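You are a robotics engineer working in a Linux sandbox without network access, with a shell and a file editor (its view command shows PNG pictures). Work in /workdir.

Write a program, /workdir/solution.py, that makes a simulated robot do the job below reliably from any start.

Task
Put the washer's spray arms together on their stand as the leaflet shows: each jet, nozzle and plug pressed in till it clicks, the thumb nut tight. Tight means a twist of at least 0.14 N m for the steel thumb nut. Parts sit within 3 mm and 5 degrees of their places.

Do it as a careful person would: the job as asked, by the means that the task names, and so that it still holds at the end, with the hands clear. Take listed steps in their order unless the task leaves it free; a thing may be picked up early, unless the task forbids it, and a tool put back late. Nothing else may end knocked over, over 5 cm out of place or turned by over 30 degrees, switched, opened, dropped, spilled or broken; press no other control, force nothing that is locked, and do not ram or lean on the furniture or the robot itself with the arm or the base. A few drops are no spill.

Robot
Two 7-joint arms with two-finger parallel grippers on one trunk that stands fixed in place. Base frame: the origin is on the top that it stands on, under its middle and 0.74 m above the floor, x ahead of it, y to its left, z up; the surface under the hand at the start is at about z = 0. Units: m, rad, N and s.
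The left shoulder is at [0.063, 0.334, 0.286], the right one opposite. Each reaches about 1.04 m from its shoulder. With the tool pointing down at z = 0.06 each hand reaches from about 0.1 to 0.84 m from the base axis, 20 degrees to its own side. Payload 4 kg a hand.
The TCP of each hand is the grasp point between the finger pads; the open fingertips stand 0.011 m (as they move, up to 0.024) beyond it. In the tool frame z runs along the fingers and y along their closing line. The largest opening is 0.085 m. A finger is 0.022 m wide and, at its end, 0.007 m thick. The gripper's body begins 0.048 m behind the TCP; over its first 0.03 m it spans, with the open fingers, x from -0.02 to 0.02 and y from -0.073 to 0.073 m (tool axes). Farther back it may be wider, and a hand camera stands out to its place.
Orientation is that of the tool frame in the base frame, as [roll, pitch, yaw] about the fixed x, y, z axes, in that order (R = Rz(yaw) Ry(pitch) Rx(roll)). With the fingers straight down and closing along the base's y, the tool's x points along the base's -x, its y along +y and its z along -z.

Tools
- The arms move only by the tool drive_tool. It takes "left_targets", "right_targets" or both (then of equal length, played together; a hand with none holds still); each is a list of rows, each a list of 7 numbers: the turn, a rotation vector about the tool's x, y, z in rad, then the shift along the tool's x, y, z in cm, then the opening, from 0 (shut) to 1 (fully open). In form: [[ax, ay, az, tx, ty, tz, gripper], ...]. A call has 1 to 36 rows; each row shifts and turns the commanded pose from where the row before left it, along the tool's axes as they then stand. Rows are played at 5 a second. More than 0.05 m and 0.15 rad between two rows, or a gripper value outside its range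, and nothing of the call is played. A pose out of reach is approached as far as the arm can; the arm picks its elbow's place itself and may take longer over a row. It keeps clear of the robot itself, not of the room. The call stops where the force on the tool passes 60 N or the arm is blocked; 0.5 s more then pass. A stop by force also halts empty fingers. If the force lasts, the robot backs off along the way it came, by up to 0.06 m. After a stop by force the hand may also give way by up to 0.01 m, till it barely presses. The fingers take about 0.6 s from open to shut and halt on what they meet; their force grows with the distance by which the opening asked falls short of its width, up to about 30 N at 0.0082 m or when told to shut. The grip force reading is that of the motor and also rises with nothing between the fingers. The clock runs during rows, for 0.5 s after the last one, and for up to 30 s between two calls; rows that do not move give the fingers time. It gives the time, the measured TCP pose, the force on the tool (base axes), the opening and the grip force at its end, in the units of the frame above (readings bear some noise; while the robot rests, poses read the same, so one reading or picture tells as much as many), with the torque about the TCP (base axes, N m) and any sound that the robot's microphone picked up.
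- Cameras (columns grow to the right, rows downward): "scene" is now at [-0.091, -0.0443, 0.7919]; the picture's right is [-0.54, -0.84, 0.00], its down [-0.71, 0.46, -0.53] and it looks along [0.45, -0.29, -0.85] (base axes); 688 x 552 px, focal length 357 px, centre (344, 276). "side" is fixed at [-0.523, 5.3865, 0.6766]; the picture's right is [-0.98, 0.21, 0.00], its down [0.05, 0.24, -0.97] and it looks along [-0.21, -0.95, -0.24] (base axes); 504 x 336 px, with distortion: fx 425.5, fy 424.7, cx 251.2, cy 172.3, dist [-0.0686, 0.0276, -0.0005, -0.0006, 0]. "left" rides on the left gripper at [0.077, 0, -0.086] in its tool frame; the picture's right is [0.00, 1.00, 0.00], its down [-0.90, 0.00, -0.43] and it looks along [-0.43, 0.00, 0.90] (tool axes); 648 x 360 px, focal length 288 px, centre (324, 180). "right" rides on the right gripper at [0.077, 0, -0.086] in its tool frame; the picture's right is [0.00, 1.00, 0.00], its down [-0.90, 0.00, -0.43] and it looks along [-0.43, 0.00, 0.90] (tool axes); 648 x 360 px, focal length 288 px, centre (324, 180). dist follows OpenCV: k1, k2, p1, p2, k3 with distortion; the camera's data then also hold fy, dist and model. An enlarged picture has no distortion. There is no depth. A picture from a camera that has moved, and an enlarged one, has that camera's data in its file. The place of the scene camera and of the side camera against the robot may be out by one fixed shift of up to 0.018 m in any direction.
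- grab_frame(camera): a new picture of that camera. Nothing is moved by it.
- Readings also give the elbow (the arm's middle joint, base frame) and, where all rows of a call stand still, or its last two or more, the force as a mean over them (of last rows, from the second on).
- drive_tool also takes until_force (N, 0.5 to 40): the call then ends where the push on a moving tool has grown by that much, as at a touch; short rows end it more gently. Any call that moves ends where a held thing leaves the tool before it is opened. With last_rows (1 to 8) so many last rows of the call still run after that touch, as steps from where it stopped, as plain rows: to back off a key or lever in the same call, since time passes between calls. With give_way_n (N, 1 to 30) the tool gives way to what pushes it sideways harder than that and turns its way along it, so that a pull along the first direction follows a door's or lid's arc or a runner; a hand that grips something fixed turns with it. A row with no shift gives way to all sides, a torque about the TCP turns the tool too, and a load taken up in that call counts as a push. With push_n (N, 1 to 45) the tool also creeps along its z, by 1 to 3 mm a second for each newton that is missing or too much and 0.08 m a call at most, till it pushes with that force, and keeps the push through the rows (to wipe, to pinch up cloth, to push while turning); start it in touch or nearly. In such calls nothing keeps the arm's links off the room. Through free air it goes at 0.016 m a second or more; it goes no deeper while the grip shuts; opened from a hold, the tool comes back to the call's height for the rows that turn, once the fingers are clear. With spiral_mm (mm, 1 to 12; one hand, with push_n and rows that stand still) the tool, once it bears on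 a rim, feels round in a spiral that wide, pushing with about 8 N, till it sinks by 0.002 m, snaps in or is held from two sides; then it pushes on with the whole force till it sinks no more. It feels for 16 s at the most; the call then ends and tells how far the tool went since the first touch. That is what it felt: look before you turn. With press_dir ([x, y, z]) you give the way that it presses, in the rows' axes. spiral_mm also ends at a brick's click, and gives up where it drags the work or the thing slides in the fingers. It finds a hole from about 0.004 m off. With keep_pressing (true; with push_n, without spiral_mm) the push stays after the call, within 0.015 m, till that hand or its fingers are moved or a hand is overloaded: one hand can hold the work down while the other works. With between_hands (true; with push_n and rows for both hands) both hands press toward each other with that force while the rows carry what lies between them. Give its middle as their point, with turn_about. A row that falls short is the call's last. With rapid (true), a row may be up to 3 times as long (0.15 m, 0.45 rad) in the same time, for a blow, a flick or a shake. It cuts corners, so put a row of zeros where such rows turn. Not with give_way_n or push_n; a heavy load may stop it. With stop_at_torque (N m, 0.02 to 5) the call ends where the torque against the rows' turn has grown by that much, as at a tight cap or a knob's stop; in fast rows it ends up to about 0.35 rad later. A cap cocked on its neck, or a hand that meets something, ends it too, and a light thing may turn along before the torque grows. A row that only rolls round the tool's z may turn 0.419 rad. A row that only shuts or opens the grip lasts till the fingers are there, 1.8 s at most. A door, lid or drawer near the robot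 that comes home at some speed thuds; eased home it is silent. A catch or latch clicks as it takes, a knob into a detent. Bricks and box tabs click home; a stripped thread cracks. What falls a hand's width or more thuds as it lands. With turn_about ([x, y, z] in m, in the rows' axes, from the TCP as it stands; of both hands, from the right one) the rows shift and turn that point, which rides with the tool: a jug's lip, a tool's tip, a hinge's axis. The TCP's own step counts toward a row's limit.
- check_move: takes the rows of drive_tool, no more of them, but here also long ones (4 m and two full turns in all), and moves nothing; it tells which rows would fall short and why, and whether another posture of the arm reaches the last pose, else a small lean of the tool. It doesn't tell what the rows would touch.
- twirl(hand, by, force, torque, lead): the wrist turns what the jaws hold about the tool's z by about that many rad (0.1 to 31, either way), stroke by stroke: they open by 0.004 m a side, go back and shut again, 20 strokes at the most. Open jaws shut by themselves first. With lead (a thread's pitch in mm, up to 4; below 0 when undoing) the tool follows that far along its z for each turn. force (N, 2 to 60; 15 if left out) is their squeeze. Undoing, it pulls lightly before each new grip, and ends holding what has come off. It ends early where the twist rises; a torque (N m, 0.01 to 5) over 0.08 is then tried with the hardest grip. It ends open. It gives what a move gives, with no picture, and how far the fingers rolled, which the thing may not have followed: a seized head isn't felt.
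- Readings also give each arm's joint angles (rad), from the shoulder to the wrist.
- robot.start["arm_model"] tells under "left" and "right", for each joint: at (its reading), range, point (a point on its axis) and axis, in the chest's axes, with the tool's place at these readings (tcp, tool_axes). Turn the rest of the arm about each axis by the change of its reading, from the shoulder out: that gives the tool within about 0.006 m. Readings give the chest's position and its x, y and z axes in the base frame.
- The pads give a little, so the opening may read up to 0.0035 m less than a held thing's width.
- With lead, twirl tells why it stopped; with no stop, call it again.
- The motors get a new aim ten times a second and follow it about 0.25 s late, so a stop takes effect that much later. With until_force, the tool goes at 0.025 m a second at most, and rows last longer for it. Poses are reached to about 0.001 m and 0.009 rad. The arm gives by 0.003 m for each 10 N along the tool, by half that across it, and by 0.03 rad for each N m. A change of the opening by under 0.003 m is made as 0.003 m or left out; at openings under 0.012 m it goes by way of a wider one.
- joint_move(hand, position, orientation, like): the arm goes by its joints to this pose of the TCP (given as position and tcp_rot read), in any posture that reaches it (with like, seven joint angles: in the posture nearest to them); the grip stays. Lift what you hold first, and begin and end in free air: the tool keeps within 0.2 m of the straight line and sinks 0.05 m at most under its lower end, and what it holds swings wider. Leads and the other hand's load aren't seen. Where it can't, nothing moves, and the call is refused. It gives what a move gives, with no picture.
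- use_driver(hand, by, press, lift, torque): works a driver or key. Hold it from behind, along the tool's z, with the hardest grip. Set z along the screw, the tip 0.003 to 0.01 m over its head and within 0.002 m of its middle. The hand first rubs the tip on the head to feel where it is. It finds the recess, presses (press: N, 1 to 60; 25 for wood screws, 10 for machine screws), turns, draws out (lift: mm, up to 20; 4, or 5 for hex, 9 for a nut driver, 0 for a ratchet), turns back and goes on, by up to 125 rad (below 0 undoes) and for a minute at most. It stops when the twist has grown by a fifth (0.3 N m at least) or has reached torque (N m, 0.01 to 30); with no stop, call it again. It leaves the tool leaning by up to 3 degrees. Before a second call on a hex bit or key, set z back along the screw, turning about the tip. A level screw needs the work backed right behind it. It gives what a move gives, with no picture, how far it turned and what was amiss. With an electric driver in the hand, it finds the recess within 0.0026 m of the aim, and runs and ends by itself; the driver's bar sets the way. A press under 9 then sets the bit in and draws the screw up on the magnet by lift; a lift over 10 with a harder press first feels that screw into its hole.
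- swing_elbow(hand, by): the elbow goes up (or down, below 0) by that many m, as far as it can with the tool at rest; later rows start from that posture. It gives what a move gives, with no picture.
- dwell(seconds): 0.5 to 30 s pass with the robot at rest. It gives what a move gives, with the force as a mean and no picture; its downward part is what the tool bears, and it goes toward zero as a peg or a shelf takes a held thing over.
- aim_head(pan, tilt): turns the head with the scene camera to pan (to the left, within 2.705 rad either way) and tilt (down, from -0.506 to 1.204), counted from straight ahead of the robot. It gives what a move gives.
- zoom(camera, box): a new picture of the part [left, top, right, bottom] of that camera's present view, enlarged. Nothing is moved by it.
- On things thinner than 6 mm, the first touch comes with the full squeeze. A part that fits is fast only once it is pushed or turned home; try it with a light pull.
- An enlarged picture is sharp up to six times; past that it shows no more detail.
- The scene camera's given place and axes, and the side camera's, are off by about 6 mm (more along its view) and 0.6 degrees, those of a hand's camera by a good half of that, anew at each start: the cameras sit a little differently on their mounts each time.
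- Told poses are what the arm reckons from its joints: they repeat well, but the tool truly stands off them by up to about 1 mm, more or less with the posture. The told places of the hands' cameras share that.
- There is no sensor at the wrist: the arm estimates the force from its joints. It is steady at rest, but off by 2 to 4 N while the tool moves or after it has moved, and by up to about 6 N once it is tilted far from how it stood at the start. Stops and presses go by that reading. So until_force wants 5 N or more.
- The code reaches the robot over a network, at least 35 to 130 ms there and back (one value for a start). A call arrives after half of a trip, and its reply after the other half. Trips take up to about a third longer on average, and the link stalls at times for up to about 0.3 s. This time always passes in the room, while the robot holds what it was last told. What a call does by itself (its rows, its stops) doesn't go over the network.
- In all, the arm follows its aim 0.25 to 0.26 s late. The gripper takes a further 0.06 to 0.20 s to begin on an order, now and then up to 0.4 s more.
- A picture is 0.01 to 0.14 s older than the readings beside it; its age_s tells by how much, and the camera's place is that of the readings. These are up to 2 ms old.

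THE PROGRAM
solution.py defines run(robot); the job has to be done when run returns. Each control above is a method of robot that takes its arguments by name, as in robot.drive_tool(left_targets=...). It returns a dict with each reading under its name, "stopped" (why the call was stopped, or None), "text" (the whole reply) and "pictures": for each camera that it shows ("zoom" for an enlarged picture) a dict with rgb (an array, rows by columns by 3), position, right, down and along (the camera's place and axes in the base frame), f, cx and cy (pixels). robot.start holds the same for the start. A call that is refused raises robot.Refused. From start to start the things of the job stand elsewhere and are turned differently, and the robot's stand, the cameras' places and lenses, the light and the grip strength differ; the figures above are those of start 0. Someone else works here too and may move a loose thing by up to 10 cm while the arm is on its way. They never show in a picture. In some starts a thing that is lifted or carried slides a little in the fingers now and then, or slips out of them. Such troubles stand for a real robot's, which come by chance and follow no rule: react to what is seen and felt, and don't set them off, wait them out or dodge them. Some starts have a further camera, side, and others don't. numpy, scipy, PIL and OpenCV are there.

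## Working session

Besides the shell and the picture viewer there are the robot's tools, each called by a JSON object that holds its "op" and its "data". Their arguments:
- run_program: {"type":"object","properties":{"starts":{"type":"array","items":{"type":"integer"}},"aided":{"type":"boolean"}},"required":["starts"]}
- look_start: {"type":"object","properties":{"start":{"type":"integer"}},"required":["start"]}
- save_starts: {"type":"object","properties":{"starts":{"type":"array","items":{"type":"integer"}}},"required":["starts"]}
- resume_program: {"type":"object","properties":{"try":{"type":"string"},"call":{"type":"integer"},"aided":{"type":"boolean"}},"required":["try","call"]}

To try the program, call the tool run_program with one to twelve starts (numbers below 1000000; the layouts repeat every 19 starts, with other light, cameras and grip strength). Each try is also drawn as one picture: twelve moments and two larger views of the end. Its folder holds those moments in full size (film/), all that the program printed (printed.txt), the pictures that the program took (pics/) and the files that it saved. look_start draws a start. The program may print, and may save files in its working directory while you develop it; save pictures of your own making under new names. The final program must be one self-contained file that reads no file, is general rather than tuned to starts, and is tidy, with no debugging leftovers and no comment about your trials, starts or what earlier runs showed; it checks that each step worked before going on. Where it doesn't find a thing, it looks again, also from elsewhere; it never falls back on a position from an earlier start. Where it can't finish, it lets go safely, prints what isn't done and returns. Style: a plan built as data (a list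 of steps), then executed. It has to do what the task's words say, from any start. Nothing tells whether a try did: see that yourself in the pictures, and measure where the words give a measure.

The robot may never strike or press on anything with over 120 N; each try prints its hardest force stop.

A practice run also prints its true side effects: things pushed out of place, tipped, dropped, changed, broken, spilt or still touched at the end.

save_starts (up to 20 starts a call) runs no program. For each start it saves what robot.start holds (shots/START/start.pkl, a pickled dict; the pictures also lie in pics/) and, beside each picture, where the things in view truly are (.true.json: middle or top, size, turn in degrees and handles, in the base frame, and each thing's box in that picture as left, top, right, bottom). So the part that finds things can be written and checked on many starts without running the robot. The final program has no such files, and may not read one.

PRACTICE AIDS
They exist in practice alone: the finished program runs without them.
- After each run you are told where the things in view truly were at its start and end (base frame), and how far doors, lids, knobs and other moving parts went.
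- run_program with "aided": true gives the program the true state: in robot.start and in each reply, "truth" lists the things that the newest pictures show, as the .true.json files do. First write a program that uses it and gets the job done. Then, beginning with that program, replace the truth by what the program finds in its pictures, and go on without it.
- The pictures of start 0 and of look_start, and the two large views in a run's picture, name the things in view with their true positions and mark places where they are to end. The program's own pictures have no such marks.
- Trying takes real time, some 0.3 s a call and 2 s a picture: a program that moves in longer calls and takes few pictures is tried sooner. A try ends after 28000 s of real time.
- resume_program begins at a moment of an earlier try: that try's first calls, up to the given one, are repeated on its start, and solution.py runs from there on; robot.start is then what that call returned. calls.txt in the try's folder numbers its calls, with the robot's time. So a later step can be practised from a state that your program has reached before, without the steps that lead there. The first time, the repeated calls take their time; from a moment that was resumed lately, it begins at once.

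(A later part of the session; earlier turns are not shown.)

```bash
cd /workdir && wc -l src/* dev/*.py && cat dev/build.sh dev/stop.py dev/hooks.py dev/show.sh
```

```text
    13 src/00_head.py
   108 src/10_geometry.py
   111 src/20_view.py
    98 src/30_solids.py
   106 src/32_shapes.py
   119 src/34_fit.py
   137 src/40_robot_model.py
   101 src/42_router.py
   155 src/50_parts.py
    91 src/52_bench.py
   184 src/54_detect.py
   255 src/60_arm.py
    89 src/62_grasps.py
   101 src/70_scout.py
   174 src/72_planner.py
    58 src/74_gauges.py
   325 src/80_fitter.py
    75 src/90_plan.py
    44 dev/base0.py
    29 dev/base1.py
     8 dev/cal0.py
    28 dev/det0.py
     4 dev/ed.py
    61 dev/env.py
    30 dev/fing.py
   130 dev/hooks.py
    27 dev/iktest.py
    17 dev/jm.py
    15 dev/jm2.py
    23 dev/layouts.py
    51 dev/meas.py
    38 dev/mock.py
    34 dev/mockpatch.py
    13 dev/mont.py
    16 dev/noise.py
    37 dev/partfit.py
    13 dev/phys1.py
    18 dev/phys2.py
    10 dev/phys3.py
    13 dev/phys4.py
    40 dev/physbase.py
    12 dev/refused.py
    25 dev/standfit.py
     2 dev/stop.py
    42 dev/survey_exp.py
    15 dev/t1.py
    17 dev/tri.py
  3112 total
#!/bin/bash
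cd /workdir; python3 - "$@" <<'P'
import glob,sys
parts=[open(f).read().strip('\n') for f in sorted(glob.glob('src/*.py'))+sys.argv[1:]]
open('solution.py','w').write(parts[0]+'\n\n'+'\n\n\n'.join(parts[1:])+'\n')
P
python3 -c "import ast;ast.parse(open('/workdir/solution.py').read())"
STOP_AT = None
RESUME=('022',217)
# development hooks: log and state dumps
import pickle, time, io, builtins, traceback, os
np.set_printoptions(precision=1, suppress=True, linewidth=200)
STOP_AT = RESUME = None
class _G: n = 0; log = None; robot = None; arms = []; truth = None; fitter = None; clock = 0; t0 = 0; cpu = 0; pic = -1
def LOG(*a):
    builtins.print('#%d %.0fs' % (_G.n, _G.clock), *a, file=_G.log); _G.log.flush()
def print(*a):
    builtins.print('#%d' % _G.n, *a); LOG('!!', *a)
class _Proxy:
    def __init__(s, r): s.r = r; s.start = r.start; s.Refused = r.Refused
    def __getattr__(s, name):
        def f(**k):
            try: r = getattr(s.r, name)(**k)
            except s.Refused as e: LOG('REFUSED', name, e); raise
            _G.n += 1; _G.clock = r.get('clock', _G.clock)
            if r.get('truth') is not None and r.get('pictures'): _G.truth = r['truth']
            if name == 'zoom': _G.pic += 1
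            ex = [l for l in r['text'].split('\n') if not any(l.startswith(p) for p in ('clock', 'left_', 'right_', 'chest', 'head', 'right joints', 'left joints'))]
            if name == 'check_move':
                if 'fall short' in r['text']: LOG('check', r['text'][:200])
            elif name != 'zoom' and (ex or name not in ('drive_tool', 'joint_move')): LOG('>>', name, {a: b for a, b in k.items() if 'targets' not in a}, ex)
            return r
        return f
class _P(pickle.Pickler):
    def persistent_id(s, o):
        if isinstance(o, Kind): return ('kind', o.name)
        if isinstance(o, type) and globals().get(o.__name__) is o and o.__name__ != 'Rotation': return ('cls', o.__name__)
        if isinstance(o, _Proxy) or isinstance(o, np.ndarray) and o.ndim == 3 and o.size > 100000: return ('none', 0)
def dump(tag, **state):
    with open('states.pkl', 'ab') as f: _P(f).dump(dict(tag=tag, n=_G.n, pic=_G.pic, truth=_G.truth, **state))
def bare(view):
    v = copy.copy(view); v.fields = {}; v.rgb = v.smooth = v.log = None; return v
def true_of(kind, p):
    T = [t for t in _G.truth or [] if t['name'].split()[-1] == kind.name.split()[-1] and (kind.form != 'bar' or kind.name in t['name'])]
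    if not T: return ''
    t = min(T, key=lambda t: np.linalg.norm(t['centre'] - p)); return 'true %s tilt %s yaw %s' % ((np.array(t['centre']) - p) * 1000, t['tilt'], t['yaw'])
def centre(kind, pose): return pose.out((0, 0, (kind.height + .006 * (kind is WASH_ARM) - kind.stem) / 2))
def wrap_(owner, name, after=None, before=None):
    old = owner[name] if isinstance(owner, dict) else getattr(owner, name)
    def new(*a, **k):
        if before: before(*a, **k)
        t = time.process_time(); r = old(*a, **k)
        if after: after(r, time.process_time() - t, *a, **k)
        return r
    if isinstance(owner, dict): owner[name] = new
    else: setattr(owner, name, new)
def pose_txt(p): y, l = yaw_and_lean(p); return '%s yaw %.0f lean %.0f' % (p.p * 1000, math.degrees(y), math.degrees(l))
def fit_txt(r): return 'sup %.2f seen %.2f size %.1f' % (r.support, r.seen, r.state[-1] * .7)
def _hold(r, t, arm, view):
    d = arm.held.pose.inverse() * r.pose; k = arm.held.kind
    LOG('  hold pic', _G.pic, fit_txt(r), 'moved', (r.pose.p - arm.held.pose.p) * 1000, np.degrees(turn_of(r.pose.R @ arm.held.pose.R.T)), true_of(k, centre(k, arm.pose * r.pose)))
    dump('hold', view=bare(view), arm=arm, result=r)
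def _seat(r, t, bench, view, seat):
    LOG('  seat pic', _G.pic, fit_txt(r), 'shift', (r.pose.p - seat.pose.p) * 1000, 'yaw %.2f' % math.degrees(wrap(r.pose.yaw - seat.pose.yaw)))
    dump('seat', view=bare(view), bench=bench, seat=seat, result=r)
def _seated(r, t, bench, view, seat, most):
    LOG('  seated pic', _G.pic, fit_txt(r[0]), 'height %.1f' % (1000 * r[2]), 'tilt %.1f' % math.degrees(math.acos(min(1, r[0].pose.R[2, 2]))), true_of(seat.kind, centre(seat.kind, seat.pose)))
    dump('seated', view=bare(view), bench=bench, seat=seat, most=most, result=r)
wrap_(globals(), 'measure_hold', _hold); wrap_(globals(), 'measure_seat', _seat); wrap_(globals(), 'measure_seated', _seated)
wrap_(globals(), 'camera_mount', lambda r, t, p: LOG('mount', (r[0].p - CAMERA_MOUNT.p) * 1000, 'sup %.2f' % r[1]))
wrap_(Arm, 'look', lambda r, t, *a: setattr(r, 'pic', _G.pic))
def _take_in(s, kinds, focus=None): dump('survey', view=bare(s.view), bench=s.bench, focus=focus, kinds=kinds)
def _took(r, t, s, kinds, focus=None):
    extra = ''
    if focus:
        c = [x for x in s.bench.of_kind(focus.kind) if np.linalg.norm(x.middle - focus.middle) < .03]
        extra = ['m%.2f %s %s' % (x.merit, (x.middle - focus.middle) * 1000, true_of(x.kind, centre(x.kind, x.pose))) for x in c]
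    LOG('  survey pic', _G.pic, '%.1fs' % t, 'loose', len(s.bench.loose), 'boards', len(s.bench.boards), extra)
wrap_(Survey, 'take_in', _took, _take_in)
wrap_(Arm, 'travel', lambda r, t, a, goal, *x, **k: (t > 1.5 or not r or _G.far) and LOG(' travel', a.side, r, pose_txt(goal), '%.1fs' % t), lambda a, goal, *x, **k: setattr(_G, 'far', not a.pose.is_near(goal, .02, .2)))
wrap_(Arm, 'feel', lambda r, t, a, goal, *x: LOG(' feel short %.1f' % (1000 * r), 'F', a.force, 'w %.1f' % (1000 * a.width)))
_bd = Arm.bear_down
def _bear(a, point, course, steering):
    trace, p0 = [], a.measured().out(point)
    try:
        for sunk, load in _bd(a, point, course, steering):
            d = (a.measured().out(point) - p0) * 1000
            trace.append('%.1f:%.0f' % (1000 * sunk, load) + ('(%.1f,%.1f)' % tuple(d[:2]) if np.hypot(*d[:2]) > 1 else '')); yield sunk, load
    finally: LOG(' bear', a.side, ' '.join(trace[1:]))
Arm.bear_down = _bear
def _sl(a, goal, step=0):
    import sys
    f = sys._getframe(2)
    if f.f_code.co_name == 'press' and 'felt' in f.f_locals: LOG(' felt %.1f' % (1000 * f.f_locals['felt']))
wrap_(Arm, 'slide', None, _sl)
wrap_(Fitter, 'grip', lambda r, t, f, m: LOG(' gripped', m.thing.kind.name, m.grasp.style, 'cost %.2f' % m.cost, 'w %.1f' % (1000 * m.arm.width)))
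wrap_(Fitter, 'lay_down', lambda r, t, f, a, b: LOG(' laid down', f.bench.stand.into(f.bench.loose[-1].middle) * 1000))
wrap_(Planner, 'berths', lambda r, t, *a: LOG(' berths', len(r), '%.1fs' % t))
for _n in ('insert', 'thread'): wrap_(Fitter, _n, lambda r, t, *a: LOG(' lowered height', r and round(1000 * r, 1)))
def _step(f, seat):
    _G.fitter = f; LOG('STEP', seat.kind.name, f.bench.stand.into(seat.pose.p) * 1000, 'real %.0f cpu %.0f' % (time.time() - _G.t0, time.process_time()))
    dump('step', fitter=f, seat=seat)
    if STOP_AT is not None and len(f.bench.fitted) >= STOP_AT: raise SystemExit
wrap_(globals(), 'carry_out', None, _step)
def _surveyed(r, t, s, wanted):
    b = s.bench; LOG('stand', b.stand.p * 1000, 'yaw %.2f' % math.degrees(b.stand.yaw), 'leaflet', b.leaflet.p * 1000)
    LOG('found', [(k.name.split()[-1], ['%.2f' % x.merit for x in b.of_kind(k)]) for k in KINDS]); dump('surveyed', scout=s)
    print('counts', [len(b.of_kind(k)) for k in KINDS], len(b.boards))
    if STOP_AT == -1:
        for a in s.arms: a.park()
        p = a.robot.start['pictures']['scene']; px = View(p, told_pose(p)).pixels((b.stand * b.leaflet).out(LEAFLET.creases[:, 0]))
        a.robot.zoom(camera='scene', box=[float(x) for x in (*np.maximum(px.min(0) - 5, 0), *(px.max(0) + 5))])
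        raise SystemExit
wrap_(Scout, 'survey', _surveyed)
class _U(pickle.Unpickler):
    def persistent_load(s, k): return None if k[0] == 'none' else globals()[k[1]] if k[0] == 'cls' else next(x for x in KINDS if x.name == k[1])
def _resume(robot):
    import glob
    with open(glob.glob('/workdir/runs/%s*' % RESUME[0])[0] + '/states.pkl', 'rb') as f:
        while True:
            d = _U(f).load()
            if d['tag'] in ('step', 'surveyed') and d['n'] == RESUME[1]: break
    _G.pic = len(robot.start['pictures']) - 1 if 'zoom' in robot.start['pictures'] else -1
    _G.n = d['n']; old = d.get('fitter'); scout = old.scout if old else d['scout']
    for a in scout.arms: a.robot = robot
    scout = Scout(scout.bench, scout.arms); f = Fitter(scout.bench, scout.arms, scout)
    scout.calibrate()
    if not old: return assemble(f)
    seats = seats_on(f.bench.stand)
    for seat in seats[len(f.bench.fitted):]:
        if not carry_out(f, seat): break
    for a in f.arms: a.park()
_run = run
def run(robot):
    _G.log = open('log.txt', 'w'); _G.t0 = time.time()
    try: _resume(_Proxy(robot)) if RESUME else _run(_Proxy(robot))
    except SystemExit: pass
    except Exception: LOG(traceback.format_exc()); raise
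    finally: LOG('END real %.0f cpu %.0f' % (time.time() - _G.t0, time.process_time()))
#!/bin/bash
# compact log: show.sh run [extra grep -v pattern]
cut -c1-${W:-190} /workdir/runs/$1*/log.txt | grep -v "survey pic\|travel.*True\|berths\|${2:-XXXX}" | sed 's/ tilt [0-9]* yaw.*//; s/^\(#[0-9]*\) [0-9]*s/\1/; s/  */ /g'
```

```bash
cd /workdir && cat src/80_fitter.py
```

```text
# ---------------------------------------------------------------- handling the parts

TOUCH, PRESS = 8.0, 26.0
CATCH = 2000.0  # what a peg's catch resists with, in N for each m of depth
NUT_TORQUE, NUT_PITCH = 0.25, 1.25


class Fitter:
    """Takes parts, lays them down, and fits them."""

    def __init__(self, bench, arms, scout):
        self.bench, self.arms, self.scout = bench, arms, scout
        self.shunned = []
        self.placed = None
        self.clicks_before = self.misses = 0

    def planner(self, extra=()):
        return Planner(self.bench, self.arms, self.shunned, list(extra) + solids_of(filter(None, [self.placed])))

    @property
    def holder(self):
        return next((arm for arm in self.arms if arm.held), None)

    def approach(self, move, opening=None):
        """Go to a move's hover; a move to which there is no way is shunned from then on."""
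        move.arm.take_turn()
        arrived = move.arm.travel(move.hover, opening, solids_of(filter(None, [self.placed])))
        arrived = arrived and move.arm.can_slide(move.pose)
        if not arrived:
            self.shunned += [move] * 3
        return arrived

    def reach(self, choose, what):
        """Go to the hover of the best move to which there is a way."""
        for _ in range(8):
            move = choose()
            if move is None:
                break
            if self.approach(move, None if move.arm.held else move.opening):
                return move
        raise Setback(f"there is no way to {what}")

    # taking and laying down

    def fetch(self, choose, what):
        """Go to the part that `choose` names, look at it closely, and take it once the picture bears it out."""
        bench, fresh, looker = self.bench, [], None
        for _ in range(8):
            move = choose()
            if move is None:
                break
            arm, thing = move.arm, move.thing
            is_confirmed = thing in fresh and arm is looker and arm.pose.is_near(move.hover, 0.02, 0.45)
            if not self.approach(move, move.opening):
                continue
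            if is_confirmed:
                return self.grip(move)
            before, looker = list(bench.loose), arm
            self.scout.take_in([arm.look_at(thing.points, 0.03)], thing)
            fresh = [one for one in bench.loose if one not in before]
            count = sum(one.kind is thing.kind for one in before)
            if len(bench.of_kind(thing.kind)) < count:
                print(f"the {thing.kind.name} is not where it was: looking round")
                self.scout.search(thing.kind, count, thing.middle)
        raise Setback(f"there is no way to take {what}")

    def grip(self, move):
        arm, name = move.arm, move.thing.kind.name
        if arm.feel(move.pose, TOUCH) > 0.004:
            self.give_up(move, f"the fingers met something by the {name}")
        arm.set_grip(0.0)
        if not -0.0045 < arm.width - move.grasp.width < 0.003:
            arm.set_grip(move.opening)
            self.give_up(move, f"the fingers did not close on the {name}")
        arm.held, arm.opening = held_by(move), move.grasp.width
        self.bench.loose.remove(move.thing)
        arm.slide(arm.pose.shifted(0.03 * unit(move.hover.p - move.pose.p)), 0.015)
        return arm

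    def give_up(self, move, reason):
        self.shunned.append(move)
        move.arm.slide(move.hover)
        raise Setback(reason)

    def lay_down(self, arm, berths):
        def choose():
            planner = self.planner()
            return planner.best(planner.layings(arm, arm.held, arm.opening, berths, arm.pose))

        move = self.reach(choose, f"lay down the {arm.held.kind.name}")
        arm.feel(move.pose, TOUCH)
        arm.held = None
        self.bench.loose.append(move.thing)
        arm.set_grip(move.opening)
        arm.slide(move.hover)

    def shift(self, which, seat, future=()):
        """Lay one of the parts that `which` lists where it lies well for a seat."""
        berths = self.planner(future).berths(seat, which()[0].middle)
        arm = self.fetch(lambda: self.planner().shifting_pick(which(), berths), f"the {seat.kind.name}")
        self.lay_down(arm, berths)

    def take(self, seat):
        """Get a part for a seat into a hand that can fit it; by way of the table where it lies awkwardly."""
        bench, kind = self.bench, seat.kind

        @functools.lru_cache(maxsize=1)
        def berths():
            return self.planner().berths(seat, self.holder.pose.p if self.holder else bench.of_kind(kind)[0].middle)

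        def choose():
            planner, things = self.planner(), bench.of_kind(kind)
            direct = planner.direct_pick(things, seat)
            least = min((cost for cost in planner.seat_costs.values() if cost is not None), default=0.0)
            if not things or direct and direct.cost < least + (4.0 if kind.form == "bar" else 2.6):
                return direct
            return planner.shifting_pick(things, berths()) or direct

        for _ in range(4):
            if not bench.of_kind(kind):
                self.scout.search(kind)
            if not bench.of_kind(kind):
                raise Setback(f"no {kind.name} is to be seen")
            arm, planner = self.fetch(choose, f"the {kind.name}"), self.planner()
            if planner.best(planner.seatings(arm, arm.held, arm.opening, seat)):
                return arm
            self.lay_down(arm, berths())
        raise Setback(f"the {kind.name} cannot be held so that it fits")

    # fitting

    def line_up(self, arm, seat):
        """Bring the held part over its seat, till a picture of both shows it there. Gives the move that is left."""
        kind, error, is_seen = seat.kind, Pose(), False
        for _ in range(8):
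            planner = self.planner()
            move = planner.best(planner.seatings(arm, arm.held, arm.opening, seat))
            if move is None:
                break
            move = move._replace(pose=error * move.pose, hover=error * move.hover)
            is_lined_up = is_seen and arm.pose.is_near(move.hover, 0.002, 0.02 if kind.form == "bar" else 0.05)
            if not self.approach(move):
                continue
            if is_lined_up:
                return move
            mouth = seat.pose.p + UP * (0.0 if kind.form == "peg" else seat_hover(seat) - 0.04)
            view = arm.look_at(np.vstack([arm.pose.out(arm.held.points), mouth]), 0.009)
            hold = measure_hold(arm, view)
            if hold.support > 0.3:
                arm.held = Thing(kind, hold.pose)
            view.screen = arm.screen()
            shown = measure_seat(self.bench, view, seat)
            if shown.support > 0.25:
                turned = about_z(wrap(shown.pose.yaw - seat.pose.yaw) * (kind.form == "bar"))
                error = Pose(shown.pose.p, turned) * Pose(-seat.pose.p)
            is_seen = hold.support > 0.3 and shown.support > 0.25
            if not is_seen:
                self.shunned.append(move)
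        raise Setback(f"the {kind.name} could not be lined up")

    def push_course(self, seat, depth, straighten=0.0):
        """Where the head of a peg that is `depth` in its hole has to go sideways under a push: onto the hole's axis,
        and outward as a spray arm tips over its saddle."""
        outward = (seat.pose.p - self.bench.stand.p) * LEVEL
        distance, _, saddle_height = np.array(SADDLES[seat.kind is NOZZLE][:3]) / 1000
        lever, height = np.linalg.norm(outward) - distance - SADDLE_HALF, seat.pose.p[2] + 0.019 - saddle_height

        def course(gone, load):
            dip = gone - max(min(load / CATCH, 0.7 * seat.kind.stem) - depth, 0.0) - 0.0004
            tilt = np.clip(dip / lever, 0.0, 0.09) if lever > 0.015 else 0.0
            return straighten * min(load / 6, 1.0) + tilt * height * unit(outward)

        return course

    def insert(self, arm, move, seat):
        """Feel for the hole along the camera's line of sight, and push the held peg in till it sticks."""
        kind, gap = seat.kind, 0.0015
        for offset in (0.0, 0.0022, -0.0022, 0.0044, -0.0044):
            over = move.hover.shifted(offset * heading(yaw_and_lean(move.pose)[0]) - (HOVER_GAP - gap) * UP)
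            arm.move([arm.pose.at_height(over.p[2] + 0.002), over.raised(0.002), over])
            for sunk, load in arm.bear_down(arm.held.middle, self.push_course(seat, 0.0), 0.0):
                is_on_rim = load > 4.5 and sunk - gap < 0.0009
                if is_on_rim or load > 11.5 or sunk - gap > 0.009 or self.clicks > self.clicks_before:
                    break
            if sunk - gap > 0.002 and load > 4.5 or self.clicks > self.clicks_before:
                return max(kind.stem + gap - sunk, kind.stem - load / CATCH)
            if not is_on_rim:
                break
        return None

    def thread(self, arm, move, seat):
        """Lower the held part on the spindle, as far as it goes freely."""
        for offset in (0.0, 0.0016, -0.0016):
            aside = offset * heading(yaw_and_lean(move.pose)[0])
            arm.move([arm.pose.at_height(move.hover.p[2] - 0.012), move.hover.shifted(aside - 0.015 * UP)])
            arm.feel(move.pose.shifted(aside * (seat.kind is NUT)), TOUCH, 0.002 if seat.kind is NUT else 0.005)
            height = seat_hover(seat) + arm.measured().p[2] + arm.drift[2] - move.hover.p[2]
            if height < (0.0135 if seat.kind is NUT else 0.005):
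                return height
        return None

    def put(self, arm, seat):
        """Leave the held part in its hole or on the spindle."""
        kind, self.clicks_before = seat.kind, self.clicks
        move = self.line_up(arm, seat)
        height = (self.insert if kind.form == "peg" else self.thread)(arm, move, seat)
        if height is None:
            arm.slide(arm.pose.at_height(move.hover.p[2]))
            self.shunned.append(move)
            raise Setback(f"the {kind.name} does not go in")
        self.placed, arm.held = Thing(kind, seat.pose.raised(max(height, 0.0))), None
        if kind is NUT:
            self.tighten(arm)
        arm.set_grip(move.opening)
        arm.slide(arm.pose.at_height(move.hover.p[2] + 0.012 * (kind.form == "peg")))

    def tighten(self, arm):
        for _ in range(6):
            reply = arm.call("twirl", hand=arm.side, by=31.0, force=20.0, torque=NUT_TORQUE, lead=NUT_PITCH)
            arm.resume()
            if reply["stopped"]:
                break

    def gauge(self, arm, seat):
        """Look at the placed part; gives its pose as it shows, the seat's, and how high it stands over its seat.
        It counts as lost once it has not shown from three sides."""
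        kind = seat.kind
        most = kind.stem + 0.002 if kind.form == "peg" else 0.016
        view = arm.look_at(np.vstack([seat.points, seat.points + most * UP]), 0.018)
        result, shown, height = measure_seated(self.bench, view, seat, most)
        if result.support * min(1.0, result.seen / 0.3) > 0.35:
            self.placed, self.misses = Thing(kind, seat.pose.raised(max(height, 0.0))), 0
            return result.pose, shown, height
        toppled = kind.form == "peg" and measure_toppled(view, seat)
        if toppled and toppled.support > 0.45:
            self.placed = None
            self.pull_out(Thing(kind, toppled.pose), seat)
            raise Setback(f"the {kind.name} has keeled over")
        self.shunned += [Move(0.0, arm, Pose(arm.pose.p, about_z(angle) @ arm.pose.R).raised(-0.015), None, 0.0)
                         for angle in np.linspace(-0.5, 0.5, 7)]
        self.misses += 1
        if self.misses == 3:
            self.placed, self.misses, self.shunned = None, 0, []
            self.scout.search(kind, len(self.bench.of_kind(kind)) + 1, seat.pose.p)
        raise Setback(f"the {kind.name} does not show in its place")

    def pull_out(self, thing, seat):
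        """Take a peg that has keeled over in its hole."""
        berths = self.planner().berths(seat, seat.pose.p)
        self.bench.loose.append(thing)
        self.grip(self.reach(lambda: self.planner().shifting_pick([thing], berths), f"take out the {thing.kind.name}"))

    def press(self, seat):
        """Press the placed peg with the shut fingers till it clicks; where it binds, rock it under the load.
        Tells whether it has clicked and feels home."""
        def choose():
            planner = self.planner()
            return planner.best(planner.presses(self.placed))

        move, crown = self.reach(choose, f"press the {seat.kind.name}"), (0.0, 0.0, seat.kind.height)
        arm, planned, has_clicked = move.arm, self.placed.pose.out(crown), self.clicks > self.clicks_before
        peg, shown, height = self.gauge(arm, seat)
        straighten = np.clip((shown.p - peg.out(crown)) * LEVEL, -0.002, 0.002)
        touch = move.pose.shifted(peg.out(crown) - planned).raised(-0.002)
        arm.move([touch.raised(0.005), touch.raised(0.003)])
        course = self.push_course(seat, seat.kind.stem - height, straighten)
        tip = move.pose.into(planned + 0.002 * UP)
        for sunk, load in arm.bear_down(tip, course, 0.6):
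            is_done = load > 7 if has_clicked else self.clicks > self.clicks_before
            if is_done or load > PRESS or sunk > height + 0.013:
                break
        pressed = arm.pose
        for radius in (0.0015, 0.003, 0.0045):
            if self.clicks == self.clicks_before and load > PRESS:
                arm.move([pressed.shifted(radius * heading(angle)) for angle in YAWS[::2]] + [pressed])
        felt = arm.measured().out(tip)[2] + arm.drift[2] - shown.out(crown)[2]
        arm.slide(touch.raised(0.026), 0.015)
        return self.clicks > self.clicks_before and felt < 0.0025

    @property
    def clicks(self):
        return sum(arm.clicks for arm in self.arms)

    def fit_part(self, seat):
        kind, arm = seat.kind, None
        self.recover(seat)
        if self.placed is None:
            arm = self.take(seat)
            self.put(arm, seat)
        if kind.form != "peg" and arm is None:
            arm = self.reach(lambda: self.planner().best(self.planner().viewings(seat)), f"see the {kind.name}").arm
        if not (self.press(seat) if kind.form == "peg" else self.gauge(arm, seat)[-1] < 0.0035):
            raise Setback(f"the {kind.name} is not home")
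        self.placed, self.shunned = None, []
        self.bench.fitted.append(seat)

    def recover(self, seat):
        """Empty the hands after a setback. A part that was lost over its seat may have dropped onto it."""
        arm = self.holder
        if arm is None:
            return
        arm.set_grip(0.0)
        if arm.width > 0.003:
            self.lay_down(arm, self.planner().berths(seat, arm.pose.p))
            return
        print(f"the {seat.kind.name} has slipped from the fingers")
        place, arm.held, arm.opening = (arm.pose * arm.held.pose).p, None, 0.0
        if np.linalg.norm((place - seat.pose.p)[:2]) < 0.01:
            self.placed = seat
        else:
            self.scout.search(seat.kind, len(self.bench.of_kind(seat.kind)) + 1, place)

    def clear_stand(self, seats):
        """Move away the parts that the assembly would shut in."""
        for kind in KINDS[3:]:
            last = max(number for number, seat in enumerate(seats) if seat.kind is kind)
            future = solids_of(seats[:last])
            for _ in range(6):
                if not self.planner(future).shut_in(kind):
                    break
                try:
                    self.recover(seats[last])
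                    self.shift(lambda: self.planner(future).shut_in(kind), seats[last], future)
                except Setback as setback:
                    print(setback)
```

```bash
cd /workdir && cat src/90_plan.py src/60_arm.py
```

```text
# ---------------------------------------------------------------- the job

# A part, and its seat in the stand's frame: x, y and z in mm, and its turn.
Step = namedtuple("Step", "kind x y z yaw", defaults=(0.0,))

PLAN = [
    Step(RING, 0, 0, 24),
    Step(WASH_ARM, 0, 0, 34, math.pi / 2),
    *[Step(kind, 0, side * y, 52) for kind, y in ((BLUE_JET, 55), (BLUE_JET, 90), (ORANGE_JET, 122), (PLUG, 154))
      for side in (1, -1)],
    Step(SLEEVE, 0, 0, 58),
    Step(RINSE_ARM, 0, 0, 80),
    *[Step(NOZZLE, side * x, 0, 96) for x in (58, 106) for side in (1, -1)],
    Step(BUSH, 0, 0, 96),
    Step(NUT, 0, 0, 104),
]
ATTEMPTS = 9


def set_up(robot):
    """Find the stand, by looking round if need be; gives the fitter that works at it, or None."""
    readings = dict(robot.start)
    arms = [Arm(robot, side, readings) for side in ("left", "right")]
    picture = robot.start["pictures"]["scene"]
    for pan in (None, 0.0, -0.6, 0.6):
        if pan is not None:
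            robot.aim_head(pan=pan, tilt=0.95)
            picture = robot.grab_frame(camera="scene")["pictures"]["scene"]
        screen = Solids([solid for arm in arms for solid in arm.body() + [arm.foot]])
        bench = find_bench(View(picture, told_pose(picture), screen))
        if bench is None:
            continue
        for arm, other in zip(arms, arms[::-1]):
            arm.bench, arm.other = bench, other
            arm.choose_home()
        scout = Scout(bench, arms)
        if scout.place_stand():
            return Fitter(bench, arms, scout)
    return None


def carry_out(fitter, seat):
    for _ in range(ATTEMPTS):
        try:
            fitter.fit_part(seat)
            return True
        except Setback as setback:
            print(setback)
    return False


def seats_on(stand):
    return [Thing(step.kind, stand * flat_pose(step.x / 1000, step.y / 1000, step.yaw, step.z / 1000)) for step in PLAN]


def assemble(fitter):
    seats = seats_on(fitter.bench.stand)
    fitter.clear_stand(seats)
    for seat in seats:
        if not carry_out(fitter, seat):
            break
    for arm in fitter.arms:
        arm.park()
    missing = [seat.kind.name for seat in seats if seat not in fitter.bench.fitted]
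    print("Not done: " + ", ".join(missing) if missing else "The spray arms are put together.")


def run(robot):
    fitter = set_up(robot)
    if fitter is None:
        print("Not done: the stand was not found.")
        return
    fitter.scout.survey([step.kind for step in PLAN])
    fitter.scout.calibrate()
    assemble(fitter)
# ---------------------------------------------------------------- one arm

FRAME = np.array([648.0, 360.0])
FOCAL_LENGTH = 288.0


class Setback(Exception):
    """A step did not work this time."""


class Refusal(Setback):
    """The robot did not take a call."""


class Arm:
    """One arm with its hand and camera: plans its ways, drives it and keeps its readings."""

    def __init__(self, robot, side, readings):
        self.robot, self.side, self.readings = robot, side, readings
        chest = Pose(readings["chest position"], np.transpose(readings["chest axes"]))
        self.chain = Chain(readings["arm_model"][side], chest)
        self.foot = drum(Pose((*self.chain.points[0][:2], 0.0)), 0.052, 0.0, self.chain.shoulder[2] + 0.06, 0.006)
        self.mount, self.is_calibrated = CAMERA_MOUNT, False
        self.aim, self.drift = self.measured(), np.zeros(3)
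        self.grip = self.opening = self.width
        self.held = None
        self.clicks = 0
        self.bench = self.other = self.home = None
        self.note_camera(readings["pictures"].get(side))

    # readings

    def reading(self, name):
        return self.readings[f"{self.side}_{name}"]

    def measured(self):
        return Pose(self.reading("position"), Rotation.from_euler("xyz", self.reading("tcp_rot")).as_matrix())

    @property
    def pose(self):
        """Where the tool is, in the frame in which the pictures are measured."""
        return self.aim.shifted(self.drift)

    @property
    def joints(self):
        return np.array(self.reading("joint angles"))

    @property
    def width(self):
        return self.reading("gripper_width")

    @property
    def force(self):
        return np.array(self.reading("force"))

    def call(self, control, **arguments):
        try:
            reply = getattr(self.robot, control)(**arguments)
        except self.robot.Refused as refusal:
            raise Refusal(f"{control} was refused: {refusal}") from refusal
        self.readings.update((key, value) for key, value in reply.items() if key != "pictures")
        self.clicks += bool(re.search("heard:.*(snap|click)", reply["text"]))
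        return reply

    # pictures

    def note_camera(self, picture):
        """The tool's pose as a picture's camera tells it, which is steadier than the tool's own reading."""
        if picture is None:
            return None
        tool = told_pose(picture) * CAMERA_MOUNT.inverse()
        if np.linalg.norm(tool.p - self.aim.p) < 0.005:
            self.drift = tool.p - self.aim.p
        return tool

    def picture(self, box):
        return self.call("zoom", camera=self.side, box=[float(edge) for edge in box])["pictures"]["zoom"]

    def calibrate(self):
        """Find the camera's true place on the hand from the finger pads, wide open and half open."""
        pictures = []
        for opening, box in ((WIDEST, (130, 190, 518, 360)), (0.04, (216, 185, 432, 305))):
            self.set_grip(opening)
            pictures.append((self.picture(box), self.width))
        mount, support = camera_mount(pictures)
        if support > 0.75:
            self.mount, self.is_calibrated = mount, True

    def screen(self):
        """What the robot and its load hide from this hand's camera."""
        hand = finger_solids(self.width) + palm_solids(self.width) + (self.held.solids() if self.held else [])
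        return Solids(moved(hand, self.pose) + self.link_solids() + [self.foot, self.other.foot] + self.other.body())

    def look(self, box):
        picture = self.picture(box)
        return View(picture, self.note_camera(picture) * self.mount, self.screen())

    def frame_pixels(self, pose, points):
        """Where points show in the camera's whole picture with the tool at a pose."""
        local = (pose * self.mount).into(points)
        return FRAME / 2 + FOCAL_LENGTH * local[:, :2] / np.maximum(local[:, 2:], 1e-3)

    def look_at(self, points, border):
        """An enlarged view of the points and of a border round them."""
        points = np.reshape(points, (-1, 3))
        around = (points[:, None] + border * np.vstack([self.pose.R.T, -self.pose.R.T])).reshape(-1, 3)
        pixels = np.clip(self.frame_pixels(self.pose, around), 0.0, FRAME)
        size = FRAME * np.clip((np.ptp(pixels, axis=0) / FRAME).max(), 1 / 6, 1.0)
        corner = np.clip((pixels.min(0) + pixels.max(0) - size) / 2, 0.0, FRAME - size)
        return self.look((*corner, *(corner + size)))

    # room

    def link_solids(self, pose=None):
        """The arm's links as they stand, or as they would with the tool at a pose."""
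        links = self.chain.links(self.joints if pose is None else self.chain.posture(pose))[1]
        return [rod(a - 0.03 * unit(b - a), b + 0.03 * unit(b - a), radius) for a, b, radius in links]

    def body(self, pose=None):
        hand = finger_solids(self.width) + palm_solids(self.width) + wrist_solids()
        return moved(hand, pose or self.pose) + self.link_solids(pose)

    def obstacles(self, extra=(), other_at=None):
        """What the hand, and what the arm's links, have to keep off."""
        shared = self.bench.solids() + list(extra) + [self.other.foot] + moved(self.other.body(other_at), Pose(), 0.015)
        return Solids(shared + [self.foot]), Solids(shared)

    def ease(self, pose, solids):
        """How far the joints are from their ends at a pose, in rad; below zero where the arm cannot take it."""
        joints = self.chain.posture(pose)
        slack = self.chain.slack(joints)
        if slack > 0 and solids.clearance(*link_balls(self.chain.links(joints)[1])) < 0.012:
            return -1.0
        return slack

    # motion

    def rows(self, poses):
        rows, last = [], self.pose
        for pose in poses:
            step = last.inverse() * pose
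            rows.append([float(x) for x in (*turn_of(step.R), *(100 * step.p), min(1.0, self.grip / WIDEST))])
            last = pose
        return rows

    def drive(self, poses, **options):
        """Play poses as rows. Tells why the arm stopped short, or None."""
        for first in range(0, len(poses), 36):
            some = poses[first:first + 36]
            reply = self.call("drive_tool", **{f"{self.side}_targets": self.rows(some)}, **options)
            self.aim = some[-1].shifted(-self.drift)
            stopped = reply["stopped"] or ("out of reach" if "out of reach" in reply["text"] else None)
            if stopped:
                self.resume()
                return stopped
        return None

    def resume(self):
        """Take up the tool's pose after a call that ended somewhere else than its rows."""
        measured = self.measured()
        self.aim = Pose(measured.p, measured.R if self.aim.apart(measured)[1] > 0.012 else self.aim.R)

    def move(self, poses):
        stopped = self.drive(poses)
        if stopped:
            raise Setback(f"the {self.side} arm was stopped: {stopped}")

    def slide(self, goal, step=0.045):
        self.move(straight(self.pose, goal, step))

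    def feel(self, goal, force, step=0.004):
        """Go straight to a goal, or as far as to a touch. Tells how far short of the goal the tool is."""
        self.drive(straight(self.pose, goal, step), until_force=force)
        return float(np.linalg.norm(self.measured().p + self.drift - goal.p))

    def bear_down(self, point, course, steering):
        """Push a point of the tool down step by step, and yield how far it has sunk and the force that it meets.
        `course` tells from the way gone under load, and from the load, how far aside the point is to be; what the arm
        yields sideways is made up for, and `steering` is the share of a miss that each step corrects."""
        start, origin, rest = self.pose, self.measured().out(point), self.force[2]
        give, trim = self.chain.give(self.joints, point)[:, 2], np.zeros(3)
        down = touch = 0.0
        while down < 0.06:
            gone, load = self.measured().out(point) - origin, max(self.force[2] - rest, 0.0)
            yield -gone[2], load
            touch = gone[2] if load < 2 else touch
            aside = course(touch - gone[2], load)
            trim = np.clip(trim + steering * (aside - gone) * (load > 2), -0.003, 0.003)
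            down += 0.001 + 1.5 * give[2] * (load > 1.5)
            self.slide(start.shifted((aside + trim - give * load) * LEVEL - down * UP))

        self.grip = opening
        self.move([self.pose])
        self.opening = max(self.width, opening)

    def swing(self, way):
        """Go by the joints from stop to stop, in shorter legs where one is refused. Tells whether the tool arrived."""
        stops = way[::-1]
        while stops:
            pose, joints = stops.pop()
            aim = pose.shifted(-self.drift)
            try:
                reply = self.call("joint_move", hand=self.side, position=aim.p.tolist(), like=joints.tolist(),
                                  orientation=Rotation.from_matrix(aim.R).as_euler("xyz").tolist())
            except Refusal:
                if np.abs(joints - self.joints).max() < 0.6:
                    return False
                halfway = (joints + self.joints) / 2
                stops += [(pose, joints), (self.chain.forward(halfway)[0], halfway)]
                continue
            self.aim = aim
            if reply["stopped"]:
                self.resume()
                raise Setback(f"the {self.side} arm was stopped: {reply['stopped']}")
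        return True

    def travel(self, goal, opening=None, extra=()):
        """Go to a goal by a safe way, with the fingers at `opening`. False if there is no such way."""
        if opening is not None and self.opening > opening:
            self.set_grip(opening)
        router = Router(self.chain, self.opening, self.held, *self.obstacles(extra))
        if router.is_straight(self.joints, self.pose, goal):
            self.slide(goal)
        else:
            start, ways = self.aim, itertools.islice(router.ways(self.joints, self.pose, goal), 4)
            if not any(self.aim is start and self.swing(way) for way in ways):
                return False
        if opening is not None and self.grip < opening:
            self.set_grip(opening)
        return True

    def can_slide(self, goal):
        reply = self.call("check_move", **{f"{self.side}_targets": self.rows(straight(self.pose, goal))})
        return "fall short" not in reply["text"]

    def choose_home(self):
        """A high pose beside the work, as far out as the walls allow."""
        shoulder, furniture = self.chain.shoulder, Solids(self.bench.furniture())
        for bearing in math.copysign(1, shoulder[1]) * np.linspace(1.3, -0.2, 7):
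            self.home = Pose(shoulder + 0.29 * heading(bearing), tool_axes(bearing)).at_height(0.39)
            if hand_gap(self.home, WIDEST, furniture) > 0.025:
                break

    @property
    def is_parked(self):
        return self.pose.is_near(self.home, 0.02, 0.2)

    def park(self):
        return self.is_parked or self.travel(self.home)

    def take_turn(self):
        """Have the other arm make room."""
        if not (self.other.park() or (self.park() and self.other.park())):
            raise Setback(f"the {self.other.side} arm finds no way out of the work")
```

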